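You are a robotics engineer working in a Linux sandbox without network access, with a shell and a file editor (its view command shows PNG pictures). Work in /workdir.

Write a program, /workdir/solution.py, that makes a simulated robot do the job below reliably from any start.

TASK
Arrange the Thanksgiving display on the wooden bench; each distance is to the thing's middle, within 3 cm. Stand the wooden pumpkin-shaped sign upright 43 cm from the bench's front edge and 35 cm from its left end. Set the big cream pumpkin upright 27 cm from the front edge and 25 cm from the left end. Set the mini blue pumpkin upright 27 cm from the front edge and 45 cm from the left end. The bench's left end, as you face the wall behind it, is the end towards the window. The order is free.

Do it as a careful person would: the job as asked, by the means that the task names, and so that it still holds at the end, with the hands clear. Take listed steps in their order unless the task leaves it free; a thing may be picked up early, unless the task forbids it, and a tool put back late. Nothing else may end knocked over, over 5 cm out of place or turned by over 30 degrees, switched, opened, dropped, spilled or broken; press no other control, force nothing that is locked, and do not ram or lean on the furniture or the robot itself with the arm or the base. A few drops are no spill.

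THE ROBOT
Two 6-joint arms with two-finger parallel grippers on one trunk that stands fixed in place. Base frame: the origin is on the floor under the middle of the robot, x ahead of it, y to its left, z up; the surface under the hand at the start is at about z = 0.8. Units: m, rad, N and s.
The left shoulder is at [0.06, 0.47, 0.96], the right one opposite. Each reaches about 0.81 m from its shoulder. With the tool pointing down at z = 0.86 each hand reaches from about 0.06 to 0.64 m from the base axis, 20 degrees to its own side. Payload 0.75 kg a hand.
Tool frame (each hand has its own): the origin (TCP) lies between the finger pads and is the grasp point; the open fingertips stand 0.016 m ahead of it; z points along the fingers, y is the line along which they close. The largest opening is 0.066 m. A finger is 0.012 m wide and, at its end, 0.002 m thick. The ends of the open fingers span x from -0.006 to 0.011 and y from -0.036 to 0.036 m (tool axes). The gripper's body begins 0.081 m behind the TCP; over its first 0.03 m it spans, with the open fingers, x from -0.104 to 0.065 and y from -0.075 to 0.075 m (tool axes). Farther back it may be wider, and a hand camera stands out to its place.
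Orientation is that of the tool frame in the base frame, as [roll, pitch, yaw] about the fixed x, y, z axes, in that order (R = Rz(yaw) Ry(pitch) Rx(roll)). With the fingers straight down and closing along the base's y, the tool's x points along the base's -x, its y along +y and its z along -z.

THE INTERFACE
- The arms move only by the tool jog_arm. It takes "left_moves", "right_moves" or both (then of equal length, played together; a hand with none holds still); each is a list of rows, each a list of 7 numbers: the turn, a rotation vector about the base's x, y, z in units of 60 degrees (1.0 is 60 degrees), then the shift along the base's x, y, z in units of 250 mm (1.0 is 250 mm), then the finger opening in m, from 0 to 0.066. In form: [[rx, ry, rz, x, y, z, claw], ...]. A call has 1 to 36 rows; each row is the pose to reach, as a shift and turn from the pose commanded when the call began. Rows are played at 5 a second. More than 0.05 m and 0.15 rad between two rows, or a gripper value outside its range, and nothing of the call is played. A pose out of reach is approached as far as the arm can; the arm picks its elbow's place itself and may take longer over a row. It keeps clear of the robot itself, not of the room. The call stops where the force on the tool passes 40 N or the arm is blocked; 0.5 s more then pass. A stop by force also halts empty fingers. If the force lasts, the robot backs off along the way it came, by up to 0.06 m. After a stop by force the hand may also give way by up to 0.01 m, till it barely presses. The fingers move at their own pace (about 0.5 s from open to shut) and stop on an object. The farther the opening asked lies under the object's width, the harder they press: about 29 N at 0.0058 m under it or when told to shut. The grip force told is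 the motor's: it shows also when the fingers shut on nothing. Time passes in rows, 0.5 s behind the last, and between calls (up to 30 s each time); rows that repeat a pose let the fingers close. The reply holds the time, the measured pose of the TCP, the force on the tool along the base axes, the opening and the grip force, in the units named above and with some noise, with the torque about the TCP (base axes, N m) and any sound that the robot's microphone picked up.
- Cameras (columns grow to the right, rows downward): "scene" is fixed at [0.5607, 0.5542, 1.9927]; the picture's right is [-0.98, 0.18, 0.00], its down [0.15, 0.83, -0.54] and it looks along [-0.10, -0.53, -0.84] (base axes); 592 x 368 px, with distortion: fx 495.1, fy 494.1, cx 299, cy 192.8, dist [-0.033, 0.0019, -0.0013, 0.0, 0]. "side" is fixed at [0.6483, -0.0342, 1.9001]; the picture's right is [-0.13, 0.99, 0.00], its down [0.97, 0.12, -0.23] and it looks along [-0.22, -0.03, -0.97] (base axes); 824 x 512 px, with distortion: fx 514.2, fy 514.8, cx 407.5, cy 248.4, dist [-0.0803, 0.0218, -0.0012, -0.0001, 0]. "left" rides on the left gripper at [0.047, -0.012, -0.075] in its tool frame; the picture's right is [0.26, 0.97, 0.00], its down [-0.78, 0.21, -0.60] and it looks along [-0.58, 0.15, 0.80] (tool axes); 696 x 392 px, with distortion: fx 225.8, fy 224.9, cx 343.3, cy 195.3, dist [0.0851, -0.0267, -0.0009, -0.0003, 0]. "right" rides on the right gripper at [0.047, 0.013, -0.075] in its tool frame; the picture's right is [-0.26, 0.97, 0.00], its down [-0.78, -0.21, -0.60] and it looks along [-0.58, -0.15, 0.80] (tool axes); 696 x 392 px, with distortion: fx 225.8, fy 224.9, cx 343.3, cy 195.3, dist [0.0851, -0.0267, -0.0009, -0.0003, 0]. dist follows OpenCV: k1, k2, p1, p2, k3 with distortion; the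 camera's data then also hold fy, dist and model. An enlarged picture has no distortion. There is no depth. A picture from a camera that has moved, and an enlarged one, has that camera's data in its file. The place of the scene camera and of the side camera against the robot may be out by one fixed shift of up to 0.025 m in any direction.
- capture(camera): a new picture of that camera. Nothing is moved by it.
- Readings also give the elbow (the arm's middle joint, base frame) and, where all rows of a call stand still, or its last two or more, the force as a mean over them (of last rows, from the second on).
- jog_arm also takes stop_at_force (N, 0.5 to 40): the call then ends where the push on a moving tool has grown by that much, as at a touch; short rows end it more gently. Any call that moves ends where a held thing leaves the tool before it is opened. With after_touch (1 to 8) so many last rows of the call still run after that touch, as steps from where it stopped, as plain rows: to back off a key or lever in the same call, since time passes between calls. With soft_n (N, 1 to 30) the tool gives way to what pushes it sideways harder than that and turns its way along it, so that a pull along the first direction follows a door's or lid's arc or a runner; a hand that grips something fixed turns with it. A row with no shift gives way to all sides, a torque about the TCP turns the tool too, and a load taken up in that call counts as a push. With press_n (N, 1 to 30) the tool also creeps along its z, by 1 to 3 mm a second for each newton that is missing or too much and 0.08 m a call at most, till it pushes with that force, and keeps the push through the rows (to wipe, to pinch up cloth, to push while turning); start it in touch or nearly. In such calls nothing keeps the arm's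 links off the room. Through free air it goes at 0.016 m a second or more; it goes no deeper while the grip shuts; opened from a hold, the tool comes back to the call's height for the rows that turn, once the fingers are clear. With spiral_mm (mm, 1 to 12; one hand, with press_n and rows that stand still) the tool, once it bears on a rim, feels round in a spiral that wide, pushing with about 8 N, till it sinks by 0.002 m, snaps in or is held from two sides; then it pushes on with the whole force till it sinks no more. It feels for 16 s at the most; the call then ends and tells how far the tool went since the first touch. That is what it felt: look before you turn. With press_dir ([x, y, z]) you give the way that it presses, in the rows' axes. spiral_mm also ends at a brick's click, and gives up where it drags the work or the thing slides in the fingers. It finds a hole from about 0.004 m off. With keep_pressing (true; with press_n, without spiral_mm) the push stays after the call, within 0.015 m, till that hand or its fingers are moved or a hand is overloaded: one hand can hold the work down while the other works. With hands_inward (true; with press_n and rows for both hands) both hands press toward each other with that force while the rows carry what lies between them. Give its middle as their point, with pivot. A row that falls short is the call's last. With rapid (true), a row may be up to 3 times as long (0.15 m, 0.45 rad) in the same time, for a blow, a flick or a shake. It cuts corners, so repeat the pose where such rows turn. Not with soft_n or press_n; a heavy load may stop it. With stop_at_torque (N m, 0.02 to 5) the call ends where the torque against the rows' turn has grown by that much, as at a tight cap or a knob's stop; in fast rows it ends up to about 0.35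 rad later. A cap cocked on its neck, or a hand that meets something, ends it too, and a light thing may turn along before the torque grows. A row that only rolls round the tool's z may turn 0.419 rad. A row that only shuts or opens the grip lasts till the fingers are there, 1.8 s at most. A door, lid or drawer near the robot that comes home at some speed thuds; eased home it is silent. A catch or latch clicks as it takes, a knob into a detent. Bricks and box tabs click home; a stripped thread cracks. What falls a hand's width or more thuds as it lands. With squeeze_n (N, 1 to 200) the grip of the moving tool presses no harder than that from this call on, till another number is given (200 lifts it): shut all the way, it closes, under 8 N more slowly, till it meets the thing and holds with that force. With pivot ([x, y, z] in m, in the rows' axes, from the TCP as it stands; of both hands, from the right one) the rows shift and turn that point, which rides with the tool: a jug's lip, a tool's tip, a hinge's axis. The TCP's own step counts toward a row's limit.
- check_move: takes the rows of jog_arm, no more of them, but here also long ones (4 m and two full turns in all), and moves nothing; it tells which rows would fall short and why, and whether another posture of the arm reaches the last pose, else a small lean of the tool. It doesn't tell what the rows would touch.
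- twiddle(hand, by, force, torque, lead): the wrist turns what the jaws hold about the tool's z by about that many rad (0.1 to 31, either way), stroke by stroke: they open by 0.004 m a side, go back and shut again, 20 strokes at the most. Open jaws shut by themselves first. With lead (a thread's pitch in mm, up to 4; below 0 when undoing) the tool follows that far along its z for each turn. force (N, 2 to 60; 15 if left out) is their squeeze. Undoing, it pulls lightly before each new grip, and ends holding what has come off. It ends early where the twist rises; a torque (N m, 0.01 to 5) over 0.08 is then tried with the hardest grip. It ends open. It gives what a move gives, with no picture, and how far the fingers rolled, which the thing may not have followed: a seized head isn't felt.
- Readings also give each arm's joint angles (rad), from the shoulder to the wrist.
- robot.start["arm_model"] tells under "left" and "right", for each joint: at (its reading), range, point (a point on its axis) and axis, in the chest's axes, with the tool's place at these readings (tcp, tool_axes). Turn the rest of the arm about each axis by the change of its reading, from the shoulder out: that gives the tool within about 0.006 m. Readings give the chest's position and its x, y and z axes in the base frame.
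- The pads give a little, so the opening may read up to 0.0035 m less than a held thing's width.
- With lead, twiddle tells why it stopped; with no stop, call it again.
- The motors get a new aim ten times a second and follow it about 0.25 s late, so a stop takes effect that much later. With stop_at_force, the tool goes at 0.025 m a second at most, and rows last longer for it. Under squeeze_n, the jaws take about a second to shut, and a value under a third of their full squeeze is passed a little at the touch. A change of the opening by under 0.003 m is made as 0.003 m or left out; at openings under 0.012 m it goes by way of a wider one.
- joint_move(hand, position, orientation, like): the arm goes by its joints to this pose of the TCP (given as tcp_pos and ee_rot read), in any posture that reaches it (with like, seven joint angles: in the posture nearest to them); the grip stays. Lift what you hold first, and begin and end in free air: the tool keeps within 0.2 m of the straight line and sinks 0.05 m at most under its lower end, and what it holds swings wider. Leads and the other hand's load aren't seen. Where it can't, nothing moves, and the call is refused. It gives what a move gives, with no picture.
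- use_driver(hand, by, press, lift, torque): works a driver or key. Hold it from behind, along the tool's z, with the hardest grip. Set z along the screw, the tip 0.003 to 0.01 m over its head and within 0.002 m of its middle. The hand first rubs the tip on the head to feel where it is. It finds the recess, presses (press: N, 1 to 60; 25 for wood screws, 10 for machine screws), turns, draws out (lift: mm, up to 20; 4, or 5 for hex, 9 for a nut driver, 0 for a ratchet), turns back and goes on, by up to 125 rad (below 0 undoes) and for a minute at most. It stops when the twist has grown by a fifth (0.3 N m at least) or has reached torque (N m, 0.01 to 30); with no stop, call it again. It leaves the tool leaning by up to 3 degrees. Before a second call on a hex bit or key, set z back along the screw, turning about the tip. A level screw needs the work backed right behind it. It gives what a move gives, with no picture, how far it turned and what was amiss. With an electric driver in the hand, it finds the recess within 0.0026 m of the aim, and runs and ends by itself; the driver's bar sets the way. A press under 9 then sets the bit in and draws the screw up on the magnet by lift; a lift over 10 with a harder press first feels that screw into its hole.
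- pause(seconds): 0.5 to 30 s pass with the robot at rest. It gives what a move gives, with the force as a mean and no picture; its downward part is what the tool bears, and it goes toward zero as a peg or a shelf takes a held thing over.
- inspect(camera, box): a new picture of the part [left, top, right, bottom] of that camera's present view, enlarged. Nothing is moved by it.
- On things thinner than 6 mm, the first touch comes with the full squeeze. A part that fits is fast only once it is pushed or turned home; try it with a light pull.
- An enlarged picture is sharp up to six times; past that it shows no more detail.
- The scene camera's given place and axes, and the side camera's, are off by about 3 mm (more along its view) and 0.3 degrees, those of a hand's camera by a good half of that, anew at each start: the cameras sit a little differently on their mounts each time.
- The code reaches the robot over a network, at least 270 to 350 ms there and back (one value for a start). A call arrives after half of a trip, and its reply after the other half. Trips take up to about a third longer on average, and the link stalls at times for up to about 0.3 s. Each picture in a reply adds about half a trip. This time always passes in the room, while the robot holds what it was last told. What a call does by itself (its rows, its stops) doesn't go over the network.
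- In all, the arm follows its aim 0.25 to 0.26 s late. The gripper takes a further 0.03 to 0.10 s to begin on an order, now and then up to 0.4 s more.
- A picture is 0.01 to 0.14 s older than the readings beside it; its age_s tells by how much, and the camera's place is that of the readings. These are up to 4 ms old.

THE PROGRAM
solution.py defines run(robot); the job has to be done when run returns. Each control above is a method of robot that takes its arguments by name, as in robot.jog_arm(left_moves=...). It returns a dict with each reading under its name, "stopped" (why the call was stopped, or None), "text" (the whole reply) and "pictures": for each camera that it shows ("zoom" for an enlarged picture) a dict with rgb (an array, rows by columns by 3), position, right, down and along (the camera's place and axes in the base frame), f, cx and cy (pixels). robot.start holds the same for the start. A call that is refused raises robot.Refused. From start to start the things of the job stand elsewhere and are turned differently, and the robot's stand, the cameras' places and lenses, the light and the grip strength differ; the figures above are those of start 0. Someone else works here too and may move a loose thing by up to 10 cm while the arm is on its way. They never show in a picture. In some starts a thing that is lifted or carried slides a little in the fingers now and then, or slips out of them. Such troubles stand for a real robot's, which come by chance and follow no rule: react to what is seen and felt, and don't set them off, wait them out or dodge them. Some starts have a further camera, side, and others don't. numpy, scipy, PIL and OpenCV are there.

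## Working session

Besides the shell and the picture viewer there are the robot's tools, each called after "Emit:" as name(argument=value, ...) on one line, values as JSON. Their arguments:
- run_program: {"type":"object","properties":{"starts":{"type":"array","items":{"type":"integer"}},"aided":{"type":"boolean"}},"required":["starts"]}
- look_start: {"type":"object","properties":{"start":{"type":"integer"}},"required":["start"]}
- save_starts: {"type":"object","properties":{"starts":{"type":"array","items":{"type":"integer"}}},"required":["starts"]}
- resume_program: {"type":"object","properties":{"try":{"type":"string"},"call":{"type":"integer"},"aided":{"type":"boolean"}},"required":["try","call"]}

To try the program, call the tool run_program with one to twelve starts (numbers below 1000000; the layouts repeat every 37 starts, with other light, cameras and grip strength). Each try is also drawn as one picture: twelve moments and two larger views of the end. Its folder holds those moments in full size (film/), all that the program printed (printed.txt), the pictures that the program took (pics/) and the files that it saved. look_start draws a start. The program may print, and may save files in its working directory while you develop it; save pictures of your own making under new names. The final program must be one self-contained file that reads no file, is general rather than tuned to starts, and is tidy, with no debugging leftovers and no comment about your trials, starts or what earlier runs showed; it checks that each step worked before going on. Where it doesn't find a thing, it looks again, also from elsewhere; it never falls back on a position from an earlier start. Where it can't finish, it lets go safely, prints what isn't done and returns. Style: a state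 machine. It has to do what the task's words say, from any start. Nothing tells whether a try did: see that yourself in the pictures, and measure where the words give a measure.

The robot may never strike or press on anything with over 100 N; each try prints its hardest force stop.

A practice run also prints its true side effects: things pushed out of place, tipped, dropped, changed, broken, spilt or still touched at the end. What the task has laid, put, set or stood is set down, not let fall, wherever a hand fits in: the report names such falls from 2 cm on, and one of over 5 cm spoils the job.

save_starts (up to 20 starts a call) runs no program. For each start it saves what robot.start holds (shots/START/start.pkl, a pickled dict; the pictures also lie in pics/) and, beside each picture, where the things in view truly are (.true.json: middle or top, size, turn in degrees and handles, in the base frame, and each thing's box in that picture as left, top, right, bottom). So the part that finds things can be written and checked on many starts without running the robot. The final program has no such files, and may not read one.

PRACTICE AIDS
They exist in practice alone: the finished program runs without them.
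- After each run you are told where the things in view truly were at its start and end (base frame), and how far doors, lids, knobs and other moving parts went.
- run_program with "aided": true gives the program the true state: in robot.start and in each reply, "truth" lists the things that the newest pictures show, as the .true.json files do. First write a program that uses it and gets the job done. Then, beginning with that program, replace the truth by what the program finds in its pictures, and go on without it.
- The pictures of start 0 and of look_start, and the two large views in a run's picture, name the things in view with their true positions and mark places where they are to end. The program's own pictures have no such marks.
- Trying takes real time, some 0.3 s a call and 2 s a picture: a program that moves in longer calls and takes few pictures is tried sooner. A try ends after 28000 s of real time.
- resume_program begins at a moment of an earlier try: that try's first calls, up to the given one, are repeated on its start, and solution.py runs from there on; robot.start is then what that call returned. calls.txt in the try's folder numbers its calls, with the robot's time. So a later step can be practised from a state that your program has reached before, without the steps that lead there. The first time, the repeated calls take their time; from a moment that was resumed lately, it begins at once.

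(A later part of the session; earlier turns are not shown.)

```bash
cd /workdir; wc -l src/*.py dev/*.py; cut -c1-220 runs/010_start1/printed.txt | grep -v '^ *$' | grep -v '^jog' | head -150
```

```text
  129 src/a_head.py
  153 src/b_shapes.py
  167 src/c_arm.py
  226 src/d1_view.py
  111 src/d2_sight.py
  173 src/d3_eyes.py
  114 src/e_plan.py
  174 src/f_job.py
   15 dev/camerr.py
   29 dev/col.py
   14 dev/col2.py
   12 dev/e1.py
   40 dev/e2.py
   20 dev/e3.py
   21 dev/e4.py
   14 dev/fing.py
   44 dev/fitshape.py
   33 dev/fitstem.py
   29 dev/geo.py
   20 dev/kin.py
   16 dev/lagfit.py
   40 dev/lib.py
   50 dev/mot.py
   24 dev/oracle.py
   27 dev/plantest.py
   21 dev/rect.py
   10 dev/sheet.py
   21 dev/sysid.py
   16 dev/t1.py
   18 dev/t2.py
   20 dev/t3.py
    9 dev/t4.py
   75 dev/trace.py
 1885 total
1 3s survey R [ 0.299 -0.56   1.1  ] w66.0 F2 Fz-0    [cream [0.321 0.02  0.856] y-36 t0] [mini [ 0.34  -0.174  0.83 ] y137 t0] [wooden [ 0.637 -0.164  0.922] y0 t1]
2 5s survey L [0.315 0.162 1.059] w66.0 F1 Fz-0   
3 8s survey L [0.241 0.199 1.121] w66.0 F9 Fz7   
5 11s survey L [0.361 0.15  1.116] w66.0 F6 Fz-5   
7 18s survey L [0.297 0.559 1.102] w66.0 F5 Fz3   
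     survey True (array([0.202, 0.469]), np.float64(-0.3)) 0.47
     look True c  [1 0 0] yaw -54 | w  [3 0 0] yaw 0 | m  [ 1 -1  0] yaw -167
     study cream pumpkin 0.54 est-true [1 0 0] yaw -0 z -0/0 tilt 0/0
PLAN cream pumpkin left final=True pitch 63 az -126>-116 rel 180 D 0.505 to [0.471 0.217] yaw 64
14 28s approach L [0.297 0.559 1.101] w44.0 F2 Fz-1   
15 36s approach L [0.311 0.101 1.099] w44.0 F4 Fz2   
     look False c  [1 0 0] yaw -0 | w  [3 0 0] yaw 0 | m  [ 1 -1  0] yaw -167
18 42s approach L [0.351 0.058 0.981] w44.0 F8 Fz1   
     look False c  [2 0 0] yaw -0 | w  [3 0 0] yaw 0 | m  [ 1 -1  0] yaw -167
     ahead True 0.52 E [-5 -8 -4] [ 0.4 -4.7 -0.8] est-true [2 0 0] yaw 17 z 0/0 tilt 0/0 off [ 7.  -3.5 81.3]
22 49s align L [0.338 0.056 0.949] w44.0 F4 Fz-4   
     ahead True 0.50 E [ -1 -10  -5] [ 0.7 -3.4 -2.9] est-true [2 1 0] yaw 14 z 0/0 tilt 0/0 off [ 1.6 -2.  48.3]
24 52s align L [0.332 0.049 0.929] w44.0 F4 Fz-0   
     ahead True 0.52 E [ -2 -13  -4] [ 2.  -3.4 -2.9] est-true [2 1 0] yaw 15 z 0/0 tilt 0/0 off [ 2.5 -0.4 25.4]
26 55s align L [0.329 0.04  0.905] w44.0 F13 Fz-0   
     ahead True 0.45 E [ -3 -15  -3] [ 3.6 -3.9 -1.6] est-true [2 1 0] yaw 18 z 0/0 tilt 0/0 off [ 2.2 -1.2 -0.7]
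28 64s take L [0.328 0.041 0.905] w8.7 F3 Fz1    [cream [0.319 0.018 0.856] y-16 t0]
29 66s lift L [0.326 0.043 0.907] w7.8 F4 Fz-4    [cream [0.318 0.019 0.858] y-17 t3]
     load 0.39 0.54 E [ -3 -13  -9] [ 3.6 -3.9 -1.6] est-true [ 1 -1 -5] yaw -0 z -3/2 tilt 1/3 grip [ 12   2 100]
33 70s lift L [0.329 0.045 0.922] w7.8 F8 Fz-5    [cream [0.322 0.021 0.874] y-17 t4]
     load 0.38 0.52 E [ -3 -12 -10] [ 3.6 -3.9 -1.6] est-true [ 3 -1 -6] yaw -1 z 12/18 tilt 0/4 grip [ 13   3 100]
37 75s carry L [0.363 0.096 0.93 ] w7.8 F14 Fz-8    [cream [0.352 0.075 0.879] y-33 t5]
     load 0.33 0.57 E [ -4 -11 -11] [ 3.6 -3.9 -1.6] est-true [ 2 -2 -5] yaw -1 z 19/24 tilt 0/5 grip [ 12   4 100]
41 80s carry L [0.4   0.145 0.924] w7.1 F8 Fz-2    [cream [0.392 0.125 0.87 ] y-34 t8]
     load 0.34 0.58 E [ -4 -10 -11] [ 3.6 -3.9 -1.6] est-true [ 4 -2 -3] yaw 2 z 11/14 tilt 0/8 grip [ 10   6 103]
45 85s carry L [0.434 0.192 0.928] w7.1 F4 Fz-3    [cream [0.426 0.173 0.873] y-31 t7]
     load 0.36 0.58 E [ -4 -10  -9] [ 3.6 -4.  -1.6] est-true [ 3 -3 -1] yaw 2 z 16/17 tilt 0/8 grip [ 10   6 103]
49 90s carry L [0.473 0.239 0.926] w7.1 F6 Fz-5    [cream [0.466 0.219 0.871] y-29 t8]
     load 0.41 0.60 E [ -4  -9 -10] [ 3.7 -4.  -1.6] est-true [ 5 -2 -2] yaw 3 z 13/15 tilt 0/8 grip [ 10   7 102]
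53 93s carry L [0.473 0.238 0.923] w7.1 F18 Fz-7    [cream [0.467 0.219 0.868] y-29 t8]
     load 0.43 0.60 E [ -4  -9 -11] [ 3.7 -4.  -1.6] est-true [ 4 -2 -3] yaw 3 z 10/13 tilt 0/8 grip [ 10   7 102]
57 97s set_down L [0.474 0.238 0.916] w7.1 F3 Fz-3    [cream [0.468 0.219 0.861] y-29 t9]
58 99s set_down L [0.474 0.236 0.915] w7.1 F10 Fz3    [cream [0.468 0.217 0.86 ] y-29 t9]
59 102s set_down L [0.475 0.236 0.915] w7.1 F10 Fz4   
     load 0.39 0.59 E [ -4  -9 -11] [ 3.7 -4.  -1.6] est-true [ 5 -2 -3] yaw 3 z 1/4 tilt 1/8 grip [ 10   6 102]
63 104s set_down L [0.473 0.237 0.915] w7.0 F2 Fz-1   
64 108s release L [0.472 0.237 0.915] w44.0 F8 Fz0    [cream [0.477 0.219 0.856] y-27 t0]
65 112s withdraw L [0.495 0.277 0.999] w44.0 F10 Fz2   
66 115s rise L [0.429 0.292 1.103] w44.0 F7 Fz3   
67 123s park L [0.299 0.56  1.102] w44.0 F5 Fz4   
     look False c  [ 2 -2  0] yaw 1 | w  [3 0 0] yaw 0 | m  [ 1 -1  0] yaw -167
     study wooden sign 0.57 est-true [2 0 0] yaw 0 z 0/0 tilt 0/1
PLAN wooden sign right final=False pitch 32 az 20>20 rel 20 D 0.518 to [0.422 0.   ] yaw 0
72 131s approach R [ 0.299 -0.559  1.099] w55.9 F3 Fz2   
73 138s approach R [ 0.557 -0.173  1.098] w55.9 F2 Fz-2   
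     look False c  [ 2 -2  0] yaw 1 | w  [ 3 -1  0] yaw 0 | m  [ 1 -1  0] yaw -167
76 142s approach R [ 0.556 -0.172  1.069] w55.9 F8 Fz-4   
     look False c  [ 2 -2  0] yaw 1 | w  [3 0 0] yaw 0 | m  [ 1 -1  0] yaw -167
numpy/_core/fromnumeric.py:3860: RuntimeWarning: Mean of empty slice.
  return _methods._mean(a, axis=axis, dtype=dtype,
numpy/_core/_methods.py:136: RuntimeWarning: invalid value encountered in divide
  ret = um.true_divide(
     ahead False 0.00 E [0 0 0] [0. 0. 0.] est-true [3 0 0] yaw 0 z -0/0 tilt 0/1 off [-2.2 -0.3 90.2]
80 148s rise R [ 0.557 -0.172  1.103] w55.9 F4 Fz0   
81 154s park R [ 0.297 -0.557  1.101] w55.9 F5 Fz-2   
     look False c  [ 2 -2  0] yaw 1 | w  [3 0 0] yaw 0 | m  [ 1 -1  0] yaw -167
     study wooden sign 0.58 est-true [3 0 0] yaw 0 z -0/0 tilt 0/1
PLAN wooden sign right final=False pitch 32 az 20>20 rel 20 D 0.518 to [0.422 0.   ] yaw 0
86 162s approach R [ 0.298 -0.557  1.101] w55.9 F4 Fz-0   
87 169s approach R [ 0.557 -0.171  1.098] w55.9 F5 Fz1   
     look False c  [ 2 -2  0] yaw 1 | w  [ 3 -1  0] yaw 0 | m  [ 1 -1  0] yaw -167
90 174s approach R [ 0.557 -0.173  1.07 ] w55.9 F2 Fz-1   
     look False c  [ 1 -2  0] yaw 1 | w  [3 0 0] yaw 0 | m  [ 1 -1  0] yaw -167
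     ahead False 0.00 E [0 0 0] [0. 0. 0.] est-true [3 0 0] yaw 0 z -0/0 tilt 0/1 off [-0.6  1.5 90.1]
94 179s rise R [ 0.556 -0.173  1.098] w55.9 F2 Fz-0   
95 186s park R [ 0.299 -0.56   1.103] w55.9 F2 Fz1   
     look False c  [ 2 -2  0] yaw 1 | w  [3 0 0] yaw 0 | m  [ 1 -1  0] yaw -167
     study wooden sign 0.57 est-true [3 0 0] yaw 0 z -0/0 tilt 0/1
PLAN wooden sign right final=False pitch 32 az 20>20 rel 20 D 0.518 to [0.422 0.   ] yaw 0
100 193s approach R [ 0.3   -0.56   1.103] w55.9 F6 Fz5   
101 200s approach R [ 0.557 -0.171  1.096] w55.9 F5 Fz-4   
     look False c  [ 2 -2  0] yaw 1 | w  [ 3 -1  0] yaw 0 | m  [ 1 -1  0] yaw -167
104 204s approach R [ 0.556 -0.172  1.073] w55.9 F4 Fz1   
     look False c  [ 2 -2  0] yaw 1 | w  [3 0 0] yaw 0 | m  [ 1 -1  0] yaw -167
     ahead False 0.00 E [0 0 0] [0. 0. 0.] est-true [3 0 0] yaw 0 z -0/0 tilt 0/1 off [ 3.   1.3 92.3]
108 210s rise R [ 0.554 -0.173  1.099] w55.9 F2 Fz-1   
109 216s park R [ 0.3   -0.558  1.101] w55.9 F5 Fz-2   
     look False c  [ 2 -2  0] yaw 1 | w  [ 3 -1  0] yaw 0 | m  [ 1 -1  0] yaw -167
     study wooden sign 0.57 est-true [2 0 0] yaw 0 z -0/0 tilt 0/1
PLAN wooden sign right final=False pitch 32 az 20>20 rel 20 D 0.518 to [0.422 0.   ] yaw 0
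114 224s approach R [ 0.3   -0.558  1.102] w55.9 F4 Fz-0   
115 231s approach R [ 0.556 -0.172  1.097] w55.9 F3 Fz-1   
     look False c  [ 2 -2  0] yaw 1 | w  [ 3 -1  0] yaw 0 | m  [ 1 -1  0] yaw -167
118 236s approach R [ 0.557 -0.171  1.073] w55.9 F8 Fz2   
     look False c  [ 2 -2  0] yaw 1 | w  [3 0 0] yaw 0 | m  [ 1 -1  0] yaw -167
     ahead False 0.00 E [0 0 0] [0. 0. 0.] est-true [3 0 0] yaw 0 z -0/0 tilt 0/1 off [ 2.3  0.3 91. ]
122 240s rise R [ 0.555 -0.171  1.098] w55.9 F10 Fz-7   
123 247s park R [ 0.301 -0.56   1.102] w55.9 F5 Fz-4   
     look False c  [ 2 -2  0] yaw 1 | w  [3 0 0] yaw 0 | m  [ 1 -1  0] yaw -167
     study wooden sign 0.57 est-true [2 0 0] yaw 0 z -0/0 tilt 0/1
PLAN wooden sign right final=False pitch 32 az 20>20 rel 20 D 0.518 to [0.422 0.   ] yaw 0
128 254s approach R [ 0.301 -0.56   1.103] w55.9 F3 Fz-1   
129 260s approach R [ 0.558 -0.172  1.099] w55.9 F5 Fz-3   
     look False c  [ 2 -2  0] yaw 1 | w  [ 3 -1  0] yaw 0 | m  [ 1 -1  0] yaw -167
132 264s approach R [ 0.555 -0.17   1.069] w55.9 F6 Fz1   
     look False c  [ 2 -2  0] yaw 1 | w  [3 0 0] yaw 0 | m  [ 1 -1  0] yaw -167
     ahead False 0.00 E [0 0 0] [0. 0. 0.] est-true [3 0 0] yaw 0 z -0/0 tilt 0/1 off [-1.7 -1.9 90.9]
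136 269s rise R [ 0.554 -0.17   1.101] w55.9 F10 Fz3   
137 276s park R [ 0.299 -0.56   1.101] w55.9 F4 Fz-2   
     look False c  [ 1 -2  0] yaw 1 | w  [3 0 0] yaw 0 | m  [ 1 -1  0] yaw -167
     study wooden sign 0.57 est-true [3 0 0] yaw 0 z -0/0 tilt 0/1
PLAN wooden sign right final=False pitch 32 az 20>20 rel 20 D 0.518 to [0.422 0.   ] yaw 0
142 283s approach R [ 0.3   -0.56   1.101] w55.9 F3 Fz-1   
143 289s approach R [ 0.556 -0.172  1.097] w55.9 F4 Fz-3   
     look False c  [ 1 -2  0] yaw 1 | w  [ 3 -1  0] yaw 0 | m  [ 1 -1  0] yaw -167
146 293s approach R [ 0.558 -0.17   1.072] w55.9 F7 Fz2   
     look False c  [ 2 -2  0] yaw 1 | w  [3 0 0] yaw 0 | m  [ 1 -1  0] yaw -167
     ahead False 0.00 E [0 0 0] [0. 0. 0.] est-true [3 0 0] yaw 0 z -0/0 tilt 0/1 off [ 2.9 -1.1 89.8]
150 298s rise R [ 0.556 -0.172  1.101] w55.9 F11 Fz4   
151 305s park R [ 0.3   -0.557  1.101] w55.9 F1 Fz-0   
     look False c  [ 2 -2  0] yaw 1 | w  [3 0 0] yaw 0 | m  [ 1 -1  0] yaw -167
     study wooden sign 0.57 est-true [3 0 0] yaw 0 z -0/0 tilt 0/1
PLAN wooden sign right final=False pitch 32 az 20>20 rel 20 D 0.518 to [0.422 0.   ] yaw 0
156 312s approach R [ 0.299 -0.557  1.101] w55.9 F1 Fz-1   
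157 318s approach R [ 0.557 -0.172  1.097] w55.9 F10 Fz-6   
     look False c  [ 2 -2  0] yaw 1 | w  [ 3 -1  0] yaw 0 | m  [ 1 -1  0] yaw -167
160 322s approach R [ 0.558 -0.17   1.072] w55.9 F4 Fz0   
     look False c  [ 2 -1  0] yaw 1 | w  [3 0 0] yaw 0 | m  [ 1 -1  0] yaw -167
     ahead False 0.00 E [0 0 0] [0. 0. 0.] est-true [3 0 0] yaw 0 z -0/0 tilt 0/1 off [ 1.7 -0.7 89.5]
164 327s rise R [ 0.558 -0.17   1.098] w55.9 F4 Fz0   
165 334s park R [ 0.298 -0.56   1.104] w55.9 F4 Fz3   
     look False c  [ 2 -2  0] yaw 1 | w  [3 0 0] yaw 0 | m  [ 1 -1  0] yaw -167
     study wooden sign 0.57 est-true [3 0 0] yaw 0 z -0/0 tilt 0/1
PLAN wooden sign right final=False pitch 32 az 20>20 rel 20 D 0.518 to [0.422 0.   ] yaw 0
170 341s approach R [ 0.298 -0.56   1.104] w55.9 F1 Fz1   
171 347s approach R [ 0.557 -0.172  1.097] w55.9 F4 Fz1   
     look False c  [ 2 -2  0] yaw 1 | w  [ 3 -1  0] yaw 0 | m  [ 1 -1  0] yaw -167
174 352s approach R [ 0.556 -0.171  1.071] w55.9 F7 Fz2   
     look False c  [ 2 -2  0] yaw 1 | w  [3 0 0] yaw 0 | m  [ 1 -1  0] yaw -167
     ahead False 0.00 E [0 0 0] [0. 0. 0.] est-true [3 0 0] yaw 0 z -0/0 tilt 0/1 off [ 0.6 -0.7 90.9]
178 356s rise R [ 0.555 -0.172  1.099] w55.9 F4 Fz-3   
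179 363s park R [ 0.299 -0.557  1.103] w55.9 F5 Fz4   
     look False c  [ 2 -2  0] yaw 1 | w  [ 3 -1  0] yaw 0 | m  [ 1 -1  0] yaw -167
     study wooden sign 0.57 est-true [3 0 0] yaw 0 z -0/0 tilt 0/1
PLAN wooden sign right final=False pitch 32 az 20>20 rel 20 D 0.518 to [0.422 0.   ] yaw 0
184 370s approach R [ 0.299 -0.558  1.103] w55.9 F2 Fz2   
185 377s approach R [ 0.558 -0.173  1.099] w55.9 F2 Fz-2   
     look False c  [ 2 -1  0] yaw 1 | w  [ 3 -1  0] yaw 0 | m  [ 1 -1  0] yaw -167
188 381s approach R [ 0.556 -0.171  1.071] w55.9 F1 Fz-0   
     look False c  [ 2 -2  0] yaw 1 | w  [ 3 -1  0] yaw 0 | m  [ 1 -1  0] yaw -167
     ahead False 0.00 E [0 0 0] [0. 0. 0.] est-true [ 3 -1  0] yaw 0 z -0/0 tilt 0/1 off [ 0.1 -1.1 90.9]
192 386s rise R [ 0.556 -0.17   1.101] w55.9 F5 Fz2   
193 392s park R [ 0.3  -0.56  1.1 ] w55.9 F8 Fz6   
     look False c  [ 2 -2  0] yaw 1 | w  [3 0 0] yaw 0 | m  [ 1 -1  0] yaw -167
     study wooden sign 0.57 est-true [2 0 0] yaw 0 z -0/0 tilt 0/1
```

```bash
cd /workdir; cat src/a_head.py src/b_shapes.py src/c_arm.py
```

```text
"""Arranges the Thanksgiving display: a wooden sign and two pumpkins on the bench.

The bench's edges and the three things are found by fitting their outlines in the
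pictures. Each thing is then picked up under the hand camera's guidance, carried low
over the bench, set down by feel and measured again. A thing that one arm cannot bring
all the way is set down in between for the other arm. `Job` is the state machine.
"""
from dataclasses import dataclass, replace
from itertools import islice

import cv2
import numpy as np
from scipy.spatial.transform import Rotation, Slerp

# Where each thing's middle belongs: metres from the bench's front edge and its left end.
PLACES = {
    "cream pumpkin": (0.27, 0.25),
    "wooden sign": (0.43, 0.35),
    "mini pumpkin": (0.27, 0.45),
}
TOLERANCE = 0.03
TOP = 0.8  # height of the bench top
CLEAR_HEIGHT = 1.1  # a hand this high passes over everything in the working area
OPEN = 0.066  # largest opening of the fingers
UP = np.array([0.0, 0.0, 1.0])


# ---------------------------------------------------------------------------- geometry

def unit(v):
    return v / np.maximum(np.linalg.norm(v, axis=-1, keepdims=True), 1e-12)


def wrap(angle):
    return (angle + np.pi) % (2 * np.pi) - np.pi


def ramp(value, low, high):
    return np.clip((value - low) / (high - low), 0, 1)


def turned(vector):
    return Rotation.from_rotvec(vector).as_matrix()


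def aimed(azimuth, dip):
    """Axes whose x points to the azimuth and dips below level, and whose y stays level."""
    a, d = np.broadcast_arrays(azimuth, dip)
    x = np.stack([np.cos(a) * np.cos(d), np.sin(a) * np.cos(d), -np.sin(d)], -1)
    y = np.stack([-np.sin(a), np.cos(a), 0 * a], -1)
    return np.stack([x, y, np.cross(x, y)], -1)


def grid(*axes):
    return np.stack(np.meshgrid(*axes, indexing="ij"), -1).reshape(-1, len(axes))


@dataclass
class Pose:
    """A place and its axes (as columns); both may carry leading batch dimensions."""
    place: np.ndarray
    axes: np.ndarray

    @staticmethod
    def standing(x, y, yaw):
        x, y, yaw = np.broadcast_arrays(x, y, yaw)
        return Pose(np.stack([x, y, np.full(x.shape, TOP)], -1), aimed(yaw, 0.0))

    @staticmethod
    def pointing(place, azimuth, pitch):
        """A tool pose with the fingers pitched down from level and closing level."""
        axes = aimed(np.radians(azimuth), np.radians(pitch + 90))
        return Pose(place + 0 * axes[..., 0], axes)

    def __getitem__(self, index):
        return Pose(self.place[index], self.axes[index])

    def __matmul__(self, other):
        return Pose(self.place + (self.axes @ other.place[..., None])[..., 0], self.axes @ other.axes)

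    def inverse(self):
        axes = np.swapaxes(self.axes, -1, -2)
        return Pose(-(axes @ self.place[..., None])[..., 0], axes)

    def outer(self, points):
        return self.place[..., None, :] + points @ np.swapaxes(self.axes, -1, -2)

    def inner(self, points):
        return (points - self.place) @ self.axes

    def shifted(self, shift):
        return Pose(self.place + shift, self.axes)

    def backed(self, distance):
        return self.shifted(-distance * self.axes[..., 2])

    def towards(self, other, count):
        """Evenly spaced poses from this one to the other."""
        t = np.linspace(0, 1, count)
        ends = Rotation.from_matrix(np.array([self.axes, other.axes]))
        return Pose(self.place + t[:, None] * (other.place - self.place), Slerp([0, 1], ends)(t).as_matrix())

    @property
    def yaw(self):
        return np.arctan2(self.axes[..., 1, 0], self.axes[..., 0, 0])

    @property
    def tilt(self):
        return np.arccos(np.clip(self.axes[..., 2, 2], -1, 1))


def tube(nodes):
    """Points on circles around a chain of (x, y, z, radius) nodes."""
    nodes = np.array(nodes)
    along = unit(np.gradient(nodes[:, :3], axis=0))
    first = unit(np.cross(along, [0.1, 1.0, 0.0]))
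    second = np.cross(along, first)
    angle = np.linspace(0, 2 * np.pi, 24, endpoint=False)[:, None, None]
    return (nodes[:, :3] + nodes[:, 3:] * (np.cos(angle) * first + np.sin(angle) * second)).reshape(-1, 3)


def distance_to_balls(points, balls):
    return (np.linalg.norm(points[..., None, :] - balls[:, :3], axis=-1) - balls[:, 3]).min(-1)


def rounded_box(a, b, radius):
    """Signed distance to a rounded rectangle, given the excess over its core on both axes."""
    return np.hypot(np.maximum(a, 0), np.maximum(b, 0)) + np.minimum(np.maximum(a, b), 0) - radius


# ------------------------------------------------------------------------------ shapes
# Each shape has its origin under its middle. Its parts are convex point sets, each with
# the picture channel that is higher inside the part's outline than outside of it.

@dataclass
class Grips:
    """The ways to take a thing, in its own axes, and how the fingers work on it."""
    tools: Pose
    costs: np.ndarray
    wide: float  # opening on the way in
    tight: float  # opening asked for when holding
    held: tuple  # range of openings that show it is between the fingers
    sag: float  # how far its weight pulls the hand down


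class Pumpkin:
    """A ring of lobes with a stem that leans or curls towards x."""
    convincing = 0.35  # share of the outline that must lie on edges
    shows_heading = False

    def __init__(self, ring, lobe, half, stem, colour):
        self.ring, self.lobe, self.half, self.colour = ring, lobe, half, colour
        self.stem = np.array(stem)
        self.middle = np.array([0.0, 0.0, half])
        self.mark, self.mark_radius = self.middle, (ring + lobe + half) / 2
        up, around = grid(np.radians(np.arange(-90, 91, 10)), np.radians(np.arange(0, 360, 8))).T
        radius = ring + lobe * np.cos(up)
        body = np.c_[radius * np.cos(around), radius * np.sin(around), half * (1 + np.sin(up))]
        self.skin = body[::11]
        self.body, self.extent = body, 1.5 * (ring + lobe)
        self.by_stem = 2 * (ring + lobe) > OPEN
        self.grips = self.stem_grips() if self.by_stem else self.body_grips()

    def body_grips(self):
        azimuth, pitch = grid(np.arange(0, 360, 10), np.arange(45, 91, 9)).T
        tools = Pose.pointing(self.middle + 0.004 * UP, azimuth, pitch)
        return Grips(tools, ((pitch - 72) / 25) ** 2, OPEN, 0.04, (0.046, 0.063), 0.001)

    def stem_grips(self):
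        """The fingers close across the stem's curl, their tips just over the lobes."""
        side, skew, pitch = grid([0, 180], np.arange(-40, 41, 10), np.arange(45, 91, 9)).T
        tools = Pose.pointing(np.array([0.003, 0.0, 2 * self.half + 0.008]), side + skew, pitch).backed(0.008)
        return Grips(tools, ((pitch - 68) / 25) ** 2 + (skew / 28) ** 2, 0.044, 0.0, (0.004, 0.024), 0.003)

    def body_distance(self, points):
        core = self.ring + self.lobe - self.half
        return rounded_box(np.hypot(points[..., 0], points[..., 1]) - core,
                           np.abs(points[..., 2] - self.half), self.half)

    def distance(self, points):
        return np.minimum(self.body_distance(points), distance_to_balls(points, self.stem))

    def guesses(self, views, pose, blockers):
        """Poses worth fitting, given one that has the mark in the right place."""
        return [pose]

    def contours(self, view, pose):
        """The outlines to look for, as (points, outward picture directions, channel)."""
        found = [(*contour(view, pose, self.body, 60), self.colour + " edge")]
        if self.by_stem and view.scale(pose.place) > 1000:
            points, outward = flanks(view, pose, self.stem, 16)
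            front = unhidden(view, pose.outer(points), [(self.body_distance, pose)], 0)
            found.append((points[front], outward[front], "dark edge"))
        return found


class Sign:
    """A pumpkin-shaped slab along x, with a twine stem and a spray of leaves on its -y face."""
    colour, convincing, by_stem, shows_heading = "twine", 0.3, True, True
    extent = 0.17
    half_thickness = 0.019
    rim = np.array([(0.05, 0.2), (0.07, 0.198), (0.09, 0.192), (0.11, 0.18), (0.127, 0.16), (0.137, 0.135),
                    (0.14, 0.1), (0.139, 0.07), (0.134, 0.045), (0.123, 0.025), (0.11, 0.012), (0.095, 0.003),
                    (0.08, 0.0)])
    stem = np.array([(0.0, 0.0, 0.198, 0.0122), (-0.016, 0.0, 0.239, 0.0122)])
    spray = np.array([(0.03, -0.033, 0.185, 0.018), (0.06, -0.022, 0.2, 0.014), (0.085, -0.022, 0.2, 0.014)])
    middle = np.array([0.0, -0.009, 0.12])
    mark, mark_radius = stem[:, :3].mean(0), 0.016

    def __init__(self):
        rim = np.vstack([self.rim, self.rim * [-1, 1]])
        faces = [np.insert(rim, 1, side * self.half_thickness, axis=1) for side in (-1, 1)]
        self.skin = np.vstack(faces + [face * [0.5, 1, 1] for face in faces] + [self.spray[:, :3] - [0, 0.012, 0]])
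        self.faces, self.twine = faces, tube(self.stem)
        self.grips = self.stem_grips()

    def stem_grips(self):
        """The fingers close square to the leaning stem, so that they do not tip the sign."""
        side, skew, pitch = grid([0, 180], np.arange(-65, 66, 10), np.arange(20, 81, 6)).T
        foot, tip = self.stem[:, :3]
        level = Pose.pointing(foot + 0.6 * (tip - foot), side + skew, pitch)
        z = level.axes[..., 2]
        y = unit(np.cross(tip - foot, z))
        roll = np.arccos(np.clip((y * level.axes[..., 1]).sum(-1), -1, 1))
        tools = Pose(level.place, np.stack([np.cross(y, z), y, z], -1))
        costs = ((pitch - 40) / 25) ** 2 + (roll / 0.4) ** 4
        return Grips(tools[roll < 0.5], costs[roll < 0.5], 0.056, 0.0, (0.014, 0.032), 0.006)

    def body_distance(self, points):
        profile = rounded_box(np.abs(points[..., 0]) - 0.075, np.abs(points[..., 2] - 0.1) - 0.035, 0.065)
        return rounded_box(profile, np.abs(points[..., 1]) - self.half_thickness, 0)

    def distance(self, points):
        return np.minimum(self.body_distance(points), distance_to_balls(points, np.vstack([self.stem, self.spray])))

    def guesses(self, views, pose, blockers):
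        """Poses worth fitting, given one that has the mark in the right place."""
        pose = best_heading(views, self, pose, np.radians(np.arange(0, 360, 5)), blockers)
        return [pose, headed(self, pose, pose.yaw + np.pi)]

    def contours(self, view, pose):
        """The outlines to look for, as (points, outward picture directions, channel)."""
        found = [(*contour(view, pose, self.twine, 40), "twine edge")]
        points, outward = contour(view, pose, np.vstack(self.faces), 90)
        bare = distance_to_balls(points, np.vstack([self.stem, self.spray])) > 0.012
        found.append((points[bare], outward[bare], "any edge"))
        across = pose.inner(view.camera.place - 0.1 * UP)
        if abs(across[1]) > 0.12 * np.linalg.norm(across):
            points, outward = contour(view, pose, self.faces[int(across[1] > 0)], 70)
            bare = distance_to_balls(points, np.vstack([self.stem, self.spray])) > 0.012
            found.append((points[bare], outward[bare], "dark edge"))
        return found


SHAPES = {
    "cream pumpkin": Pumpkin(0.025, 0.0365, 0.043, colour="cream", stem=[
        (0.0, 0.0, 0.079, 0.0095), (0.005, 0.0, 0.096, 0.006), (0.014, -0.001, 0.104, 0.0043),
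        (0.025, -0.001, 0.107, 0.0035), (0.033, 0.001, 0.102, 0.0027)]),
    "wooden sign": Sign(),
    "mini pumpkin": Pumpkin(0.011, 0.0175, 0.0235, colour="blue", stem=[
        (0.0, 0.0, 0.043, 0.005), (0.004, 0.0, 0.057, 0.0035)]),
}



@dataclass
class Thing:
    name: str
    shape: object
    pose: Pose = None  # where it was last seen standing
    seen: bool = False
    goal: np.ndarray = None
    tries: int = 0

    @property
    def miss(self):
        """How far its middle is from where it belongs."""
        return np.linalg.norm(self.pose.outer(self.shape.middle[None])[0, :2] - self.goal[:2])

    def at_goal(self, yaw):
        centred = Pose.standing(self.goal[0], self.goal[1], yaw)
        return centred.shifted(-centred.axes @ (self.shape.middle * [1, 1, 0]))


# -------------------------------------------------------------------------------- arms

class Link:
    """The robot together with its latest readings."""

    def __init__(self, robot):
        self.robot = robot
        self.reading = robot.start

    def jog(self, side, rows):
        """Plays the rows; true if nothing stopped them."""
        self.reading = self.robot.jog_arm(**{side + "_moves": rows.tolist()})
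        return not self.reading["stopped"]

    def picture(self, camera):
        return self.robot.capture(camera=camera)["pictures"][camera]

    def enlargement(self, camera, box):
        return self.robot.inspect(camera=camera, box=[int(value) for value in box])["pictures"]["zoom"]


def hand_balls(opening):
    """Balls (x, y, z, radius) that fill the fingers and the gripper, in the tool's axes."""
    finger = [(0.002, 0.002, 0.011, 0.006), (0.002, 0.005, -0.002, 0.009), (0.001, 0.01, -0.02, 0.014),
              (0.002, 0.017, -0.045, 0.021), (0.002, 0.02, -0.07, 0.024)]
    fingers = [(x, side * (opening / 2 + y), z, r) for x, y, z, r in finger for side in (-1, 1)]
    body = [(0.0, y, -0.105, 0.03) for y in (-0.05, 0.0, 0.05)]
    body += [(-0.04, 0.0, -0.11, 0.03), (-0.078, 0.0, -0.108, 0.036), (0.05, 0.0, -0.085, 0.02),
             (0.0, 0.0, -0.15, 0.045), (0.0, 0.0, -0.2, 0.045)]
    return np.array(fingers + body)


class Arm:
    """One arm. Its joints sag and stick, so every aim leads the wanted joint angles.

    Angles here are geometric: azimuth, upper arm dip, elbow bend, then roll, pitch, roll.
    """
    UPPER, FORE, HAND = 0.306, 0.3, 0.2
    FRICTION = np.array([0.003, 0.0185, 0.007, 0.0033, 0.0037, 0.0035])  # lag of each joint, rad
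    SAG = 0.04  # rad at the shoulder for each metre of reach
    TO_WRIST = np.array([[0.0, 0.0, -1.0], [0.0, 1.0, 0.0], [1.0, 0.0, 0.0]])

    def __init__(self, link, side):
        self.link, self.side = link, side
        self.outward = 1 if side == "left" else -1
        self.shoulder = np.array(link.reading["chest position"]) + [0.06, 0.47 * self.outward, 0.0]
        self.rest = Pose.pointing(np.array([0.3, 0.56 * self.outward, CLEAR_HEIGHT]), 0, 90)
        self.claw = OPEN

    @property
    def tool(self):
        reading = self.link.reading
        return Pose(np.array(reading[self.side + "_tcp_pos"]),
                    Rotation.from_euler("xyz", reading[self.side + "_ee_rot"]).as_matrix())

    @property
    def opening(self):
        return self.link.reading[self.side + "_grip_width"]

    def wrist(self, tool):
        return tool.backed(self.HAND).place - self.shoulder

    def joints(self, tool):
        wrist = self.wrist(tool)
        span = np.linalg.norm(wrist, axis=-1)
        upper, fore = self.UPPER, self.FORE
        azimuth = np.arctan2(wrist[..., 1], wrist[..., 0])
        dip = -np.arcsin(wrist[..., 2] / span)
        dip -= np.arccos(np.clip((upper ** 2 + span ** 2 - fore ** 2) / (2 * upper * span), -1, 1))
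        bend = np.arccos(np.clip((span ** 2 - upper ** 2 - fore ** 2) / (2 * upper * fore), -1, 1))
        m = np.swapaxes(aimed(azimuth, dip + bend), -1, -2) @ tool.axes @ self.TO_WRIST
        return np.stack([azimuth, dip, bend, np.arctan2(m[..., 1, 0], -m[..., 2, 0]),
                         np.arccos(np.clip(m[..., 0, 0], -1, 1)), np.arctan2(m[..., 0, 1], m[..., 0, 2])], -1)

    def elbow(self, joints):
        return self.shoulder + self.UPPER * aimed(joints[..., 0], joints[..., 1])[..., 0]

    def tool_at(self, joints):
        fore = aimed(joints[..., 0], joints[..., 1] + joints[..., 2])
        hand = fore @ Rotation.from_euler("XYX", joints[..., 3:]).as_matrix()
        return Pose(self.elbow(joints) + self.FORE * fore[..., 0] + self.HAND * hand[..., 0], hand @ self.TO_WRIST.T)

    def strain(self, tool):
        """How awkward the poses are; infinite if out of reach or near a joint's limit."""
        q = self.joints(tool)
        span = np.linalg.norm(self.wrist(tool), axis=-1)
        roll = np.maximum(np.abs(q[..., 3]) + 1.0, np.abs(q[..., 5]))
        fine = (span > 0.22) & (span < 0.585) & (q[..., 1] < -0.18) & (roll < 2.9)
        fine &= (q[..., 4] > 0.2) & (q[..., 4] < 2.12)
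        cost = 6 * ramp(span, 0.47, 0.585) ** 4 + 2 * ramp(-q[..., 4], -0.5, -0.2) ** 2 + 0.1 * q[..., 3] ** 2
        return np.where(fine, cost + ramp(roll, 2.2, 2.9) + ramp(q[..., 4], 1.9, 2.12), np.inf)

    def balls(self, tool, opening=OPEN):
        """Centres and radii of balls that fill the hand and the forearm."""
        hand = hand_balls(opening)
        elbow = self.elbow(self.joints(tool))[..., None, :]
        wrist = tool.backed(self.HAND).place[..., None, :]
        forearm = wrist + np.linspace(0.2, 1, 5)[:, None] * (elbow - wrist)
        return np.concatenate([tool.outer(hand[:, :3]), forearm], -2), np.r_[hand[:, 3], [0.04] * 5]

    def rows(self, aims, origin):
        turn = Rotation.from_matrix(aims.axes @ origin.axes.T).as_rotvec() / np.radians(60)
        return np.c_[turn, (aims.place - origin.place) / 0.25, np.full(len(turn), self.claw)]

    def follow(self, path, speed):
        """Moves smoothly along dense poses that begin at the present one; true if it got through."""
        q = np.unwrap(self.joints(path), axis=0)
        turns = Rotation.from_matrix(path.axes[1:] @ np.swapaxes(path.axes[:-1], 1, 2)).magnitude()
        length = max(np.linalg.norm(np.diff(path.place, axis=0), axis=1).sum(), 0.3 * turns.sum())
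        count = max(2, int(np.ceil(1.5 * length / (0.2 * speed))))
        heading = np.clip(np.gradient(q, axis=0) * len(q) / 0.003, -1, 1)
        q[:, 1] -= self.SAG * np.linalg.norm((path.place - self.shoulder)[:, :2], axis=1)
        t = np.r_[np.linspace(0, 1, count + 1), 1, 1]
        index = np.round((3 * t ** 2 - 2 * t ** 3) * (len(q) - 1)).astype(int)
        aims = self.tool_at(np.vstack([q[index] + self.FRICTION * heading[index], q[-1]]))
        origin = self.tool_at(q[0])
        for part in np.array_split(np.arange(len(index) + 1), len(index) // 36 + 1):
            if not self.link.jog(self.side, self.rows(aims[part], origin)):
                return False
            origin = aims[part[-1]]
        return True

    def line(self, goal, speed=0.08):
        return self.follow(self.tool.towards(goal, 200), speed)

    def join(self, path, speed):
        """Follows a path that begins near the present pose, easing onto it on the way."""
        tool, start = self.tool, path[0]
        fade = np.linspace(1, 0, len(path.place))[:, None] ** 2
        twist = Rotation.from_matrix(tool.axes @ start.axes.T).as_rotvec()
        return self.follow(Pose(path.place + fade * (tool.place - start.place), turned(fade * twist) @ path.axes), speed)

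    def settle(self, goal, speed=0.08, within=0.002):
        """Goes straight to the goal and takes out what the joints fall short."""
        for _ in range(3):
            if not self.line(goal, speed):
                return False
            if np.linalg.norm(self.tool.place - goal.place) < within:
                break
        return True

    def swing(self, goal):
        """Goes to the goal with all joints turning evenly, without dipping on the way."""
        path = self.tool_at(np.linspace(self.joints(self.tool), self.joints(goal), 200))
        height = path.place[:, 2]
        path.place[:, 2] = np.maximum(height, np.linspace(height[0], height[-1], len(height)))
        return self.follow(path, 0.16)

    def above(self, tool):
        """The tool raised clear of everything on the bench, and drawn in to stay within easy reach."""
        tool = tool.shifted(np.maximum(CLEAR_HEIGHT - tool.place[..., 2:], 0) * UP)
        wrist = self.wrist(tool)
        level = wrist * [1, 1, 0]
        excess = np.linalg.norm(level, axis=-1) - np.sqrt(np.maximum(0.53 ** 2 - wrist[..., 2] ** 2, 0))
        return tool.shifted(-np.maximum(excess, 0)[..., None] * unit(level))

    def ease(self, shift):
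        """Shifts the aim alone, which changes how hard the hand bears on what it touches."""
        return self.link.jog(self.side, np.array([[0, 0, 0, *(shift * k / 0.25), self.claw] for k in (0.5, 1)]))

    def grip(self, claw, seconds=0.8):
        rows = np.zeros((round(5 * seconds) + 3, 7))
        rows[:, 6] = np.r_[np.linspace(self.opening, claw, len(rows) - 2)[1:], claw, claw, claw].clip(0, OPEN)
        self.claw = claw
        return self.link.jog(self.side, rows)
```

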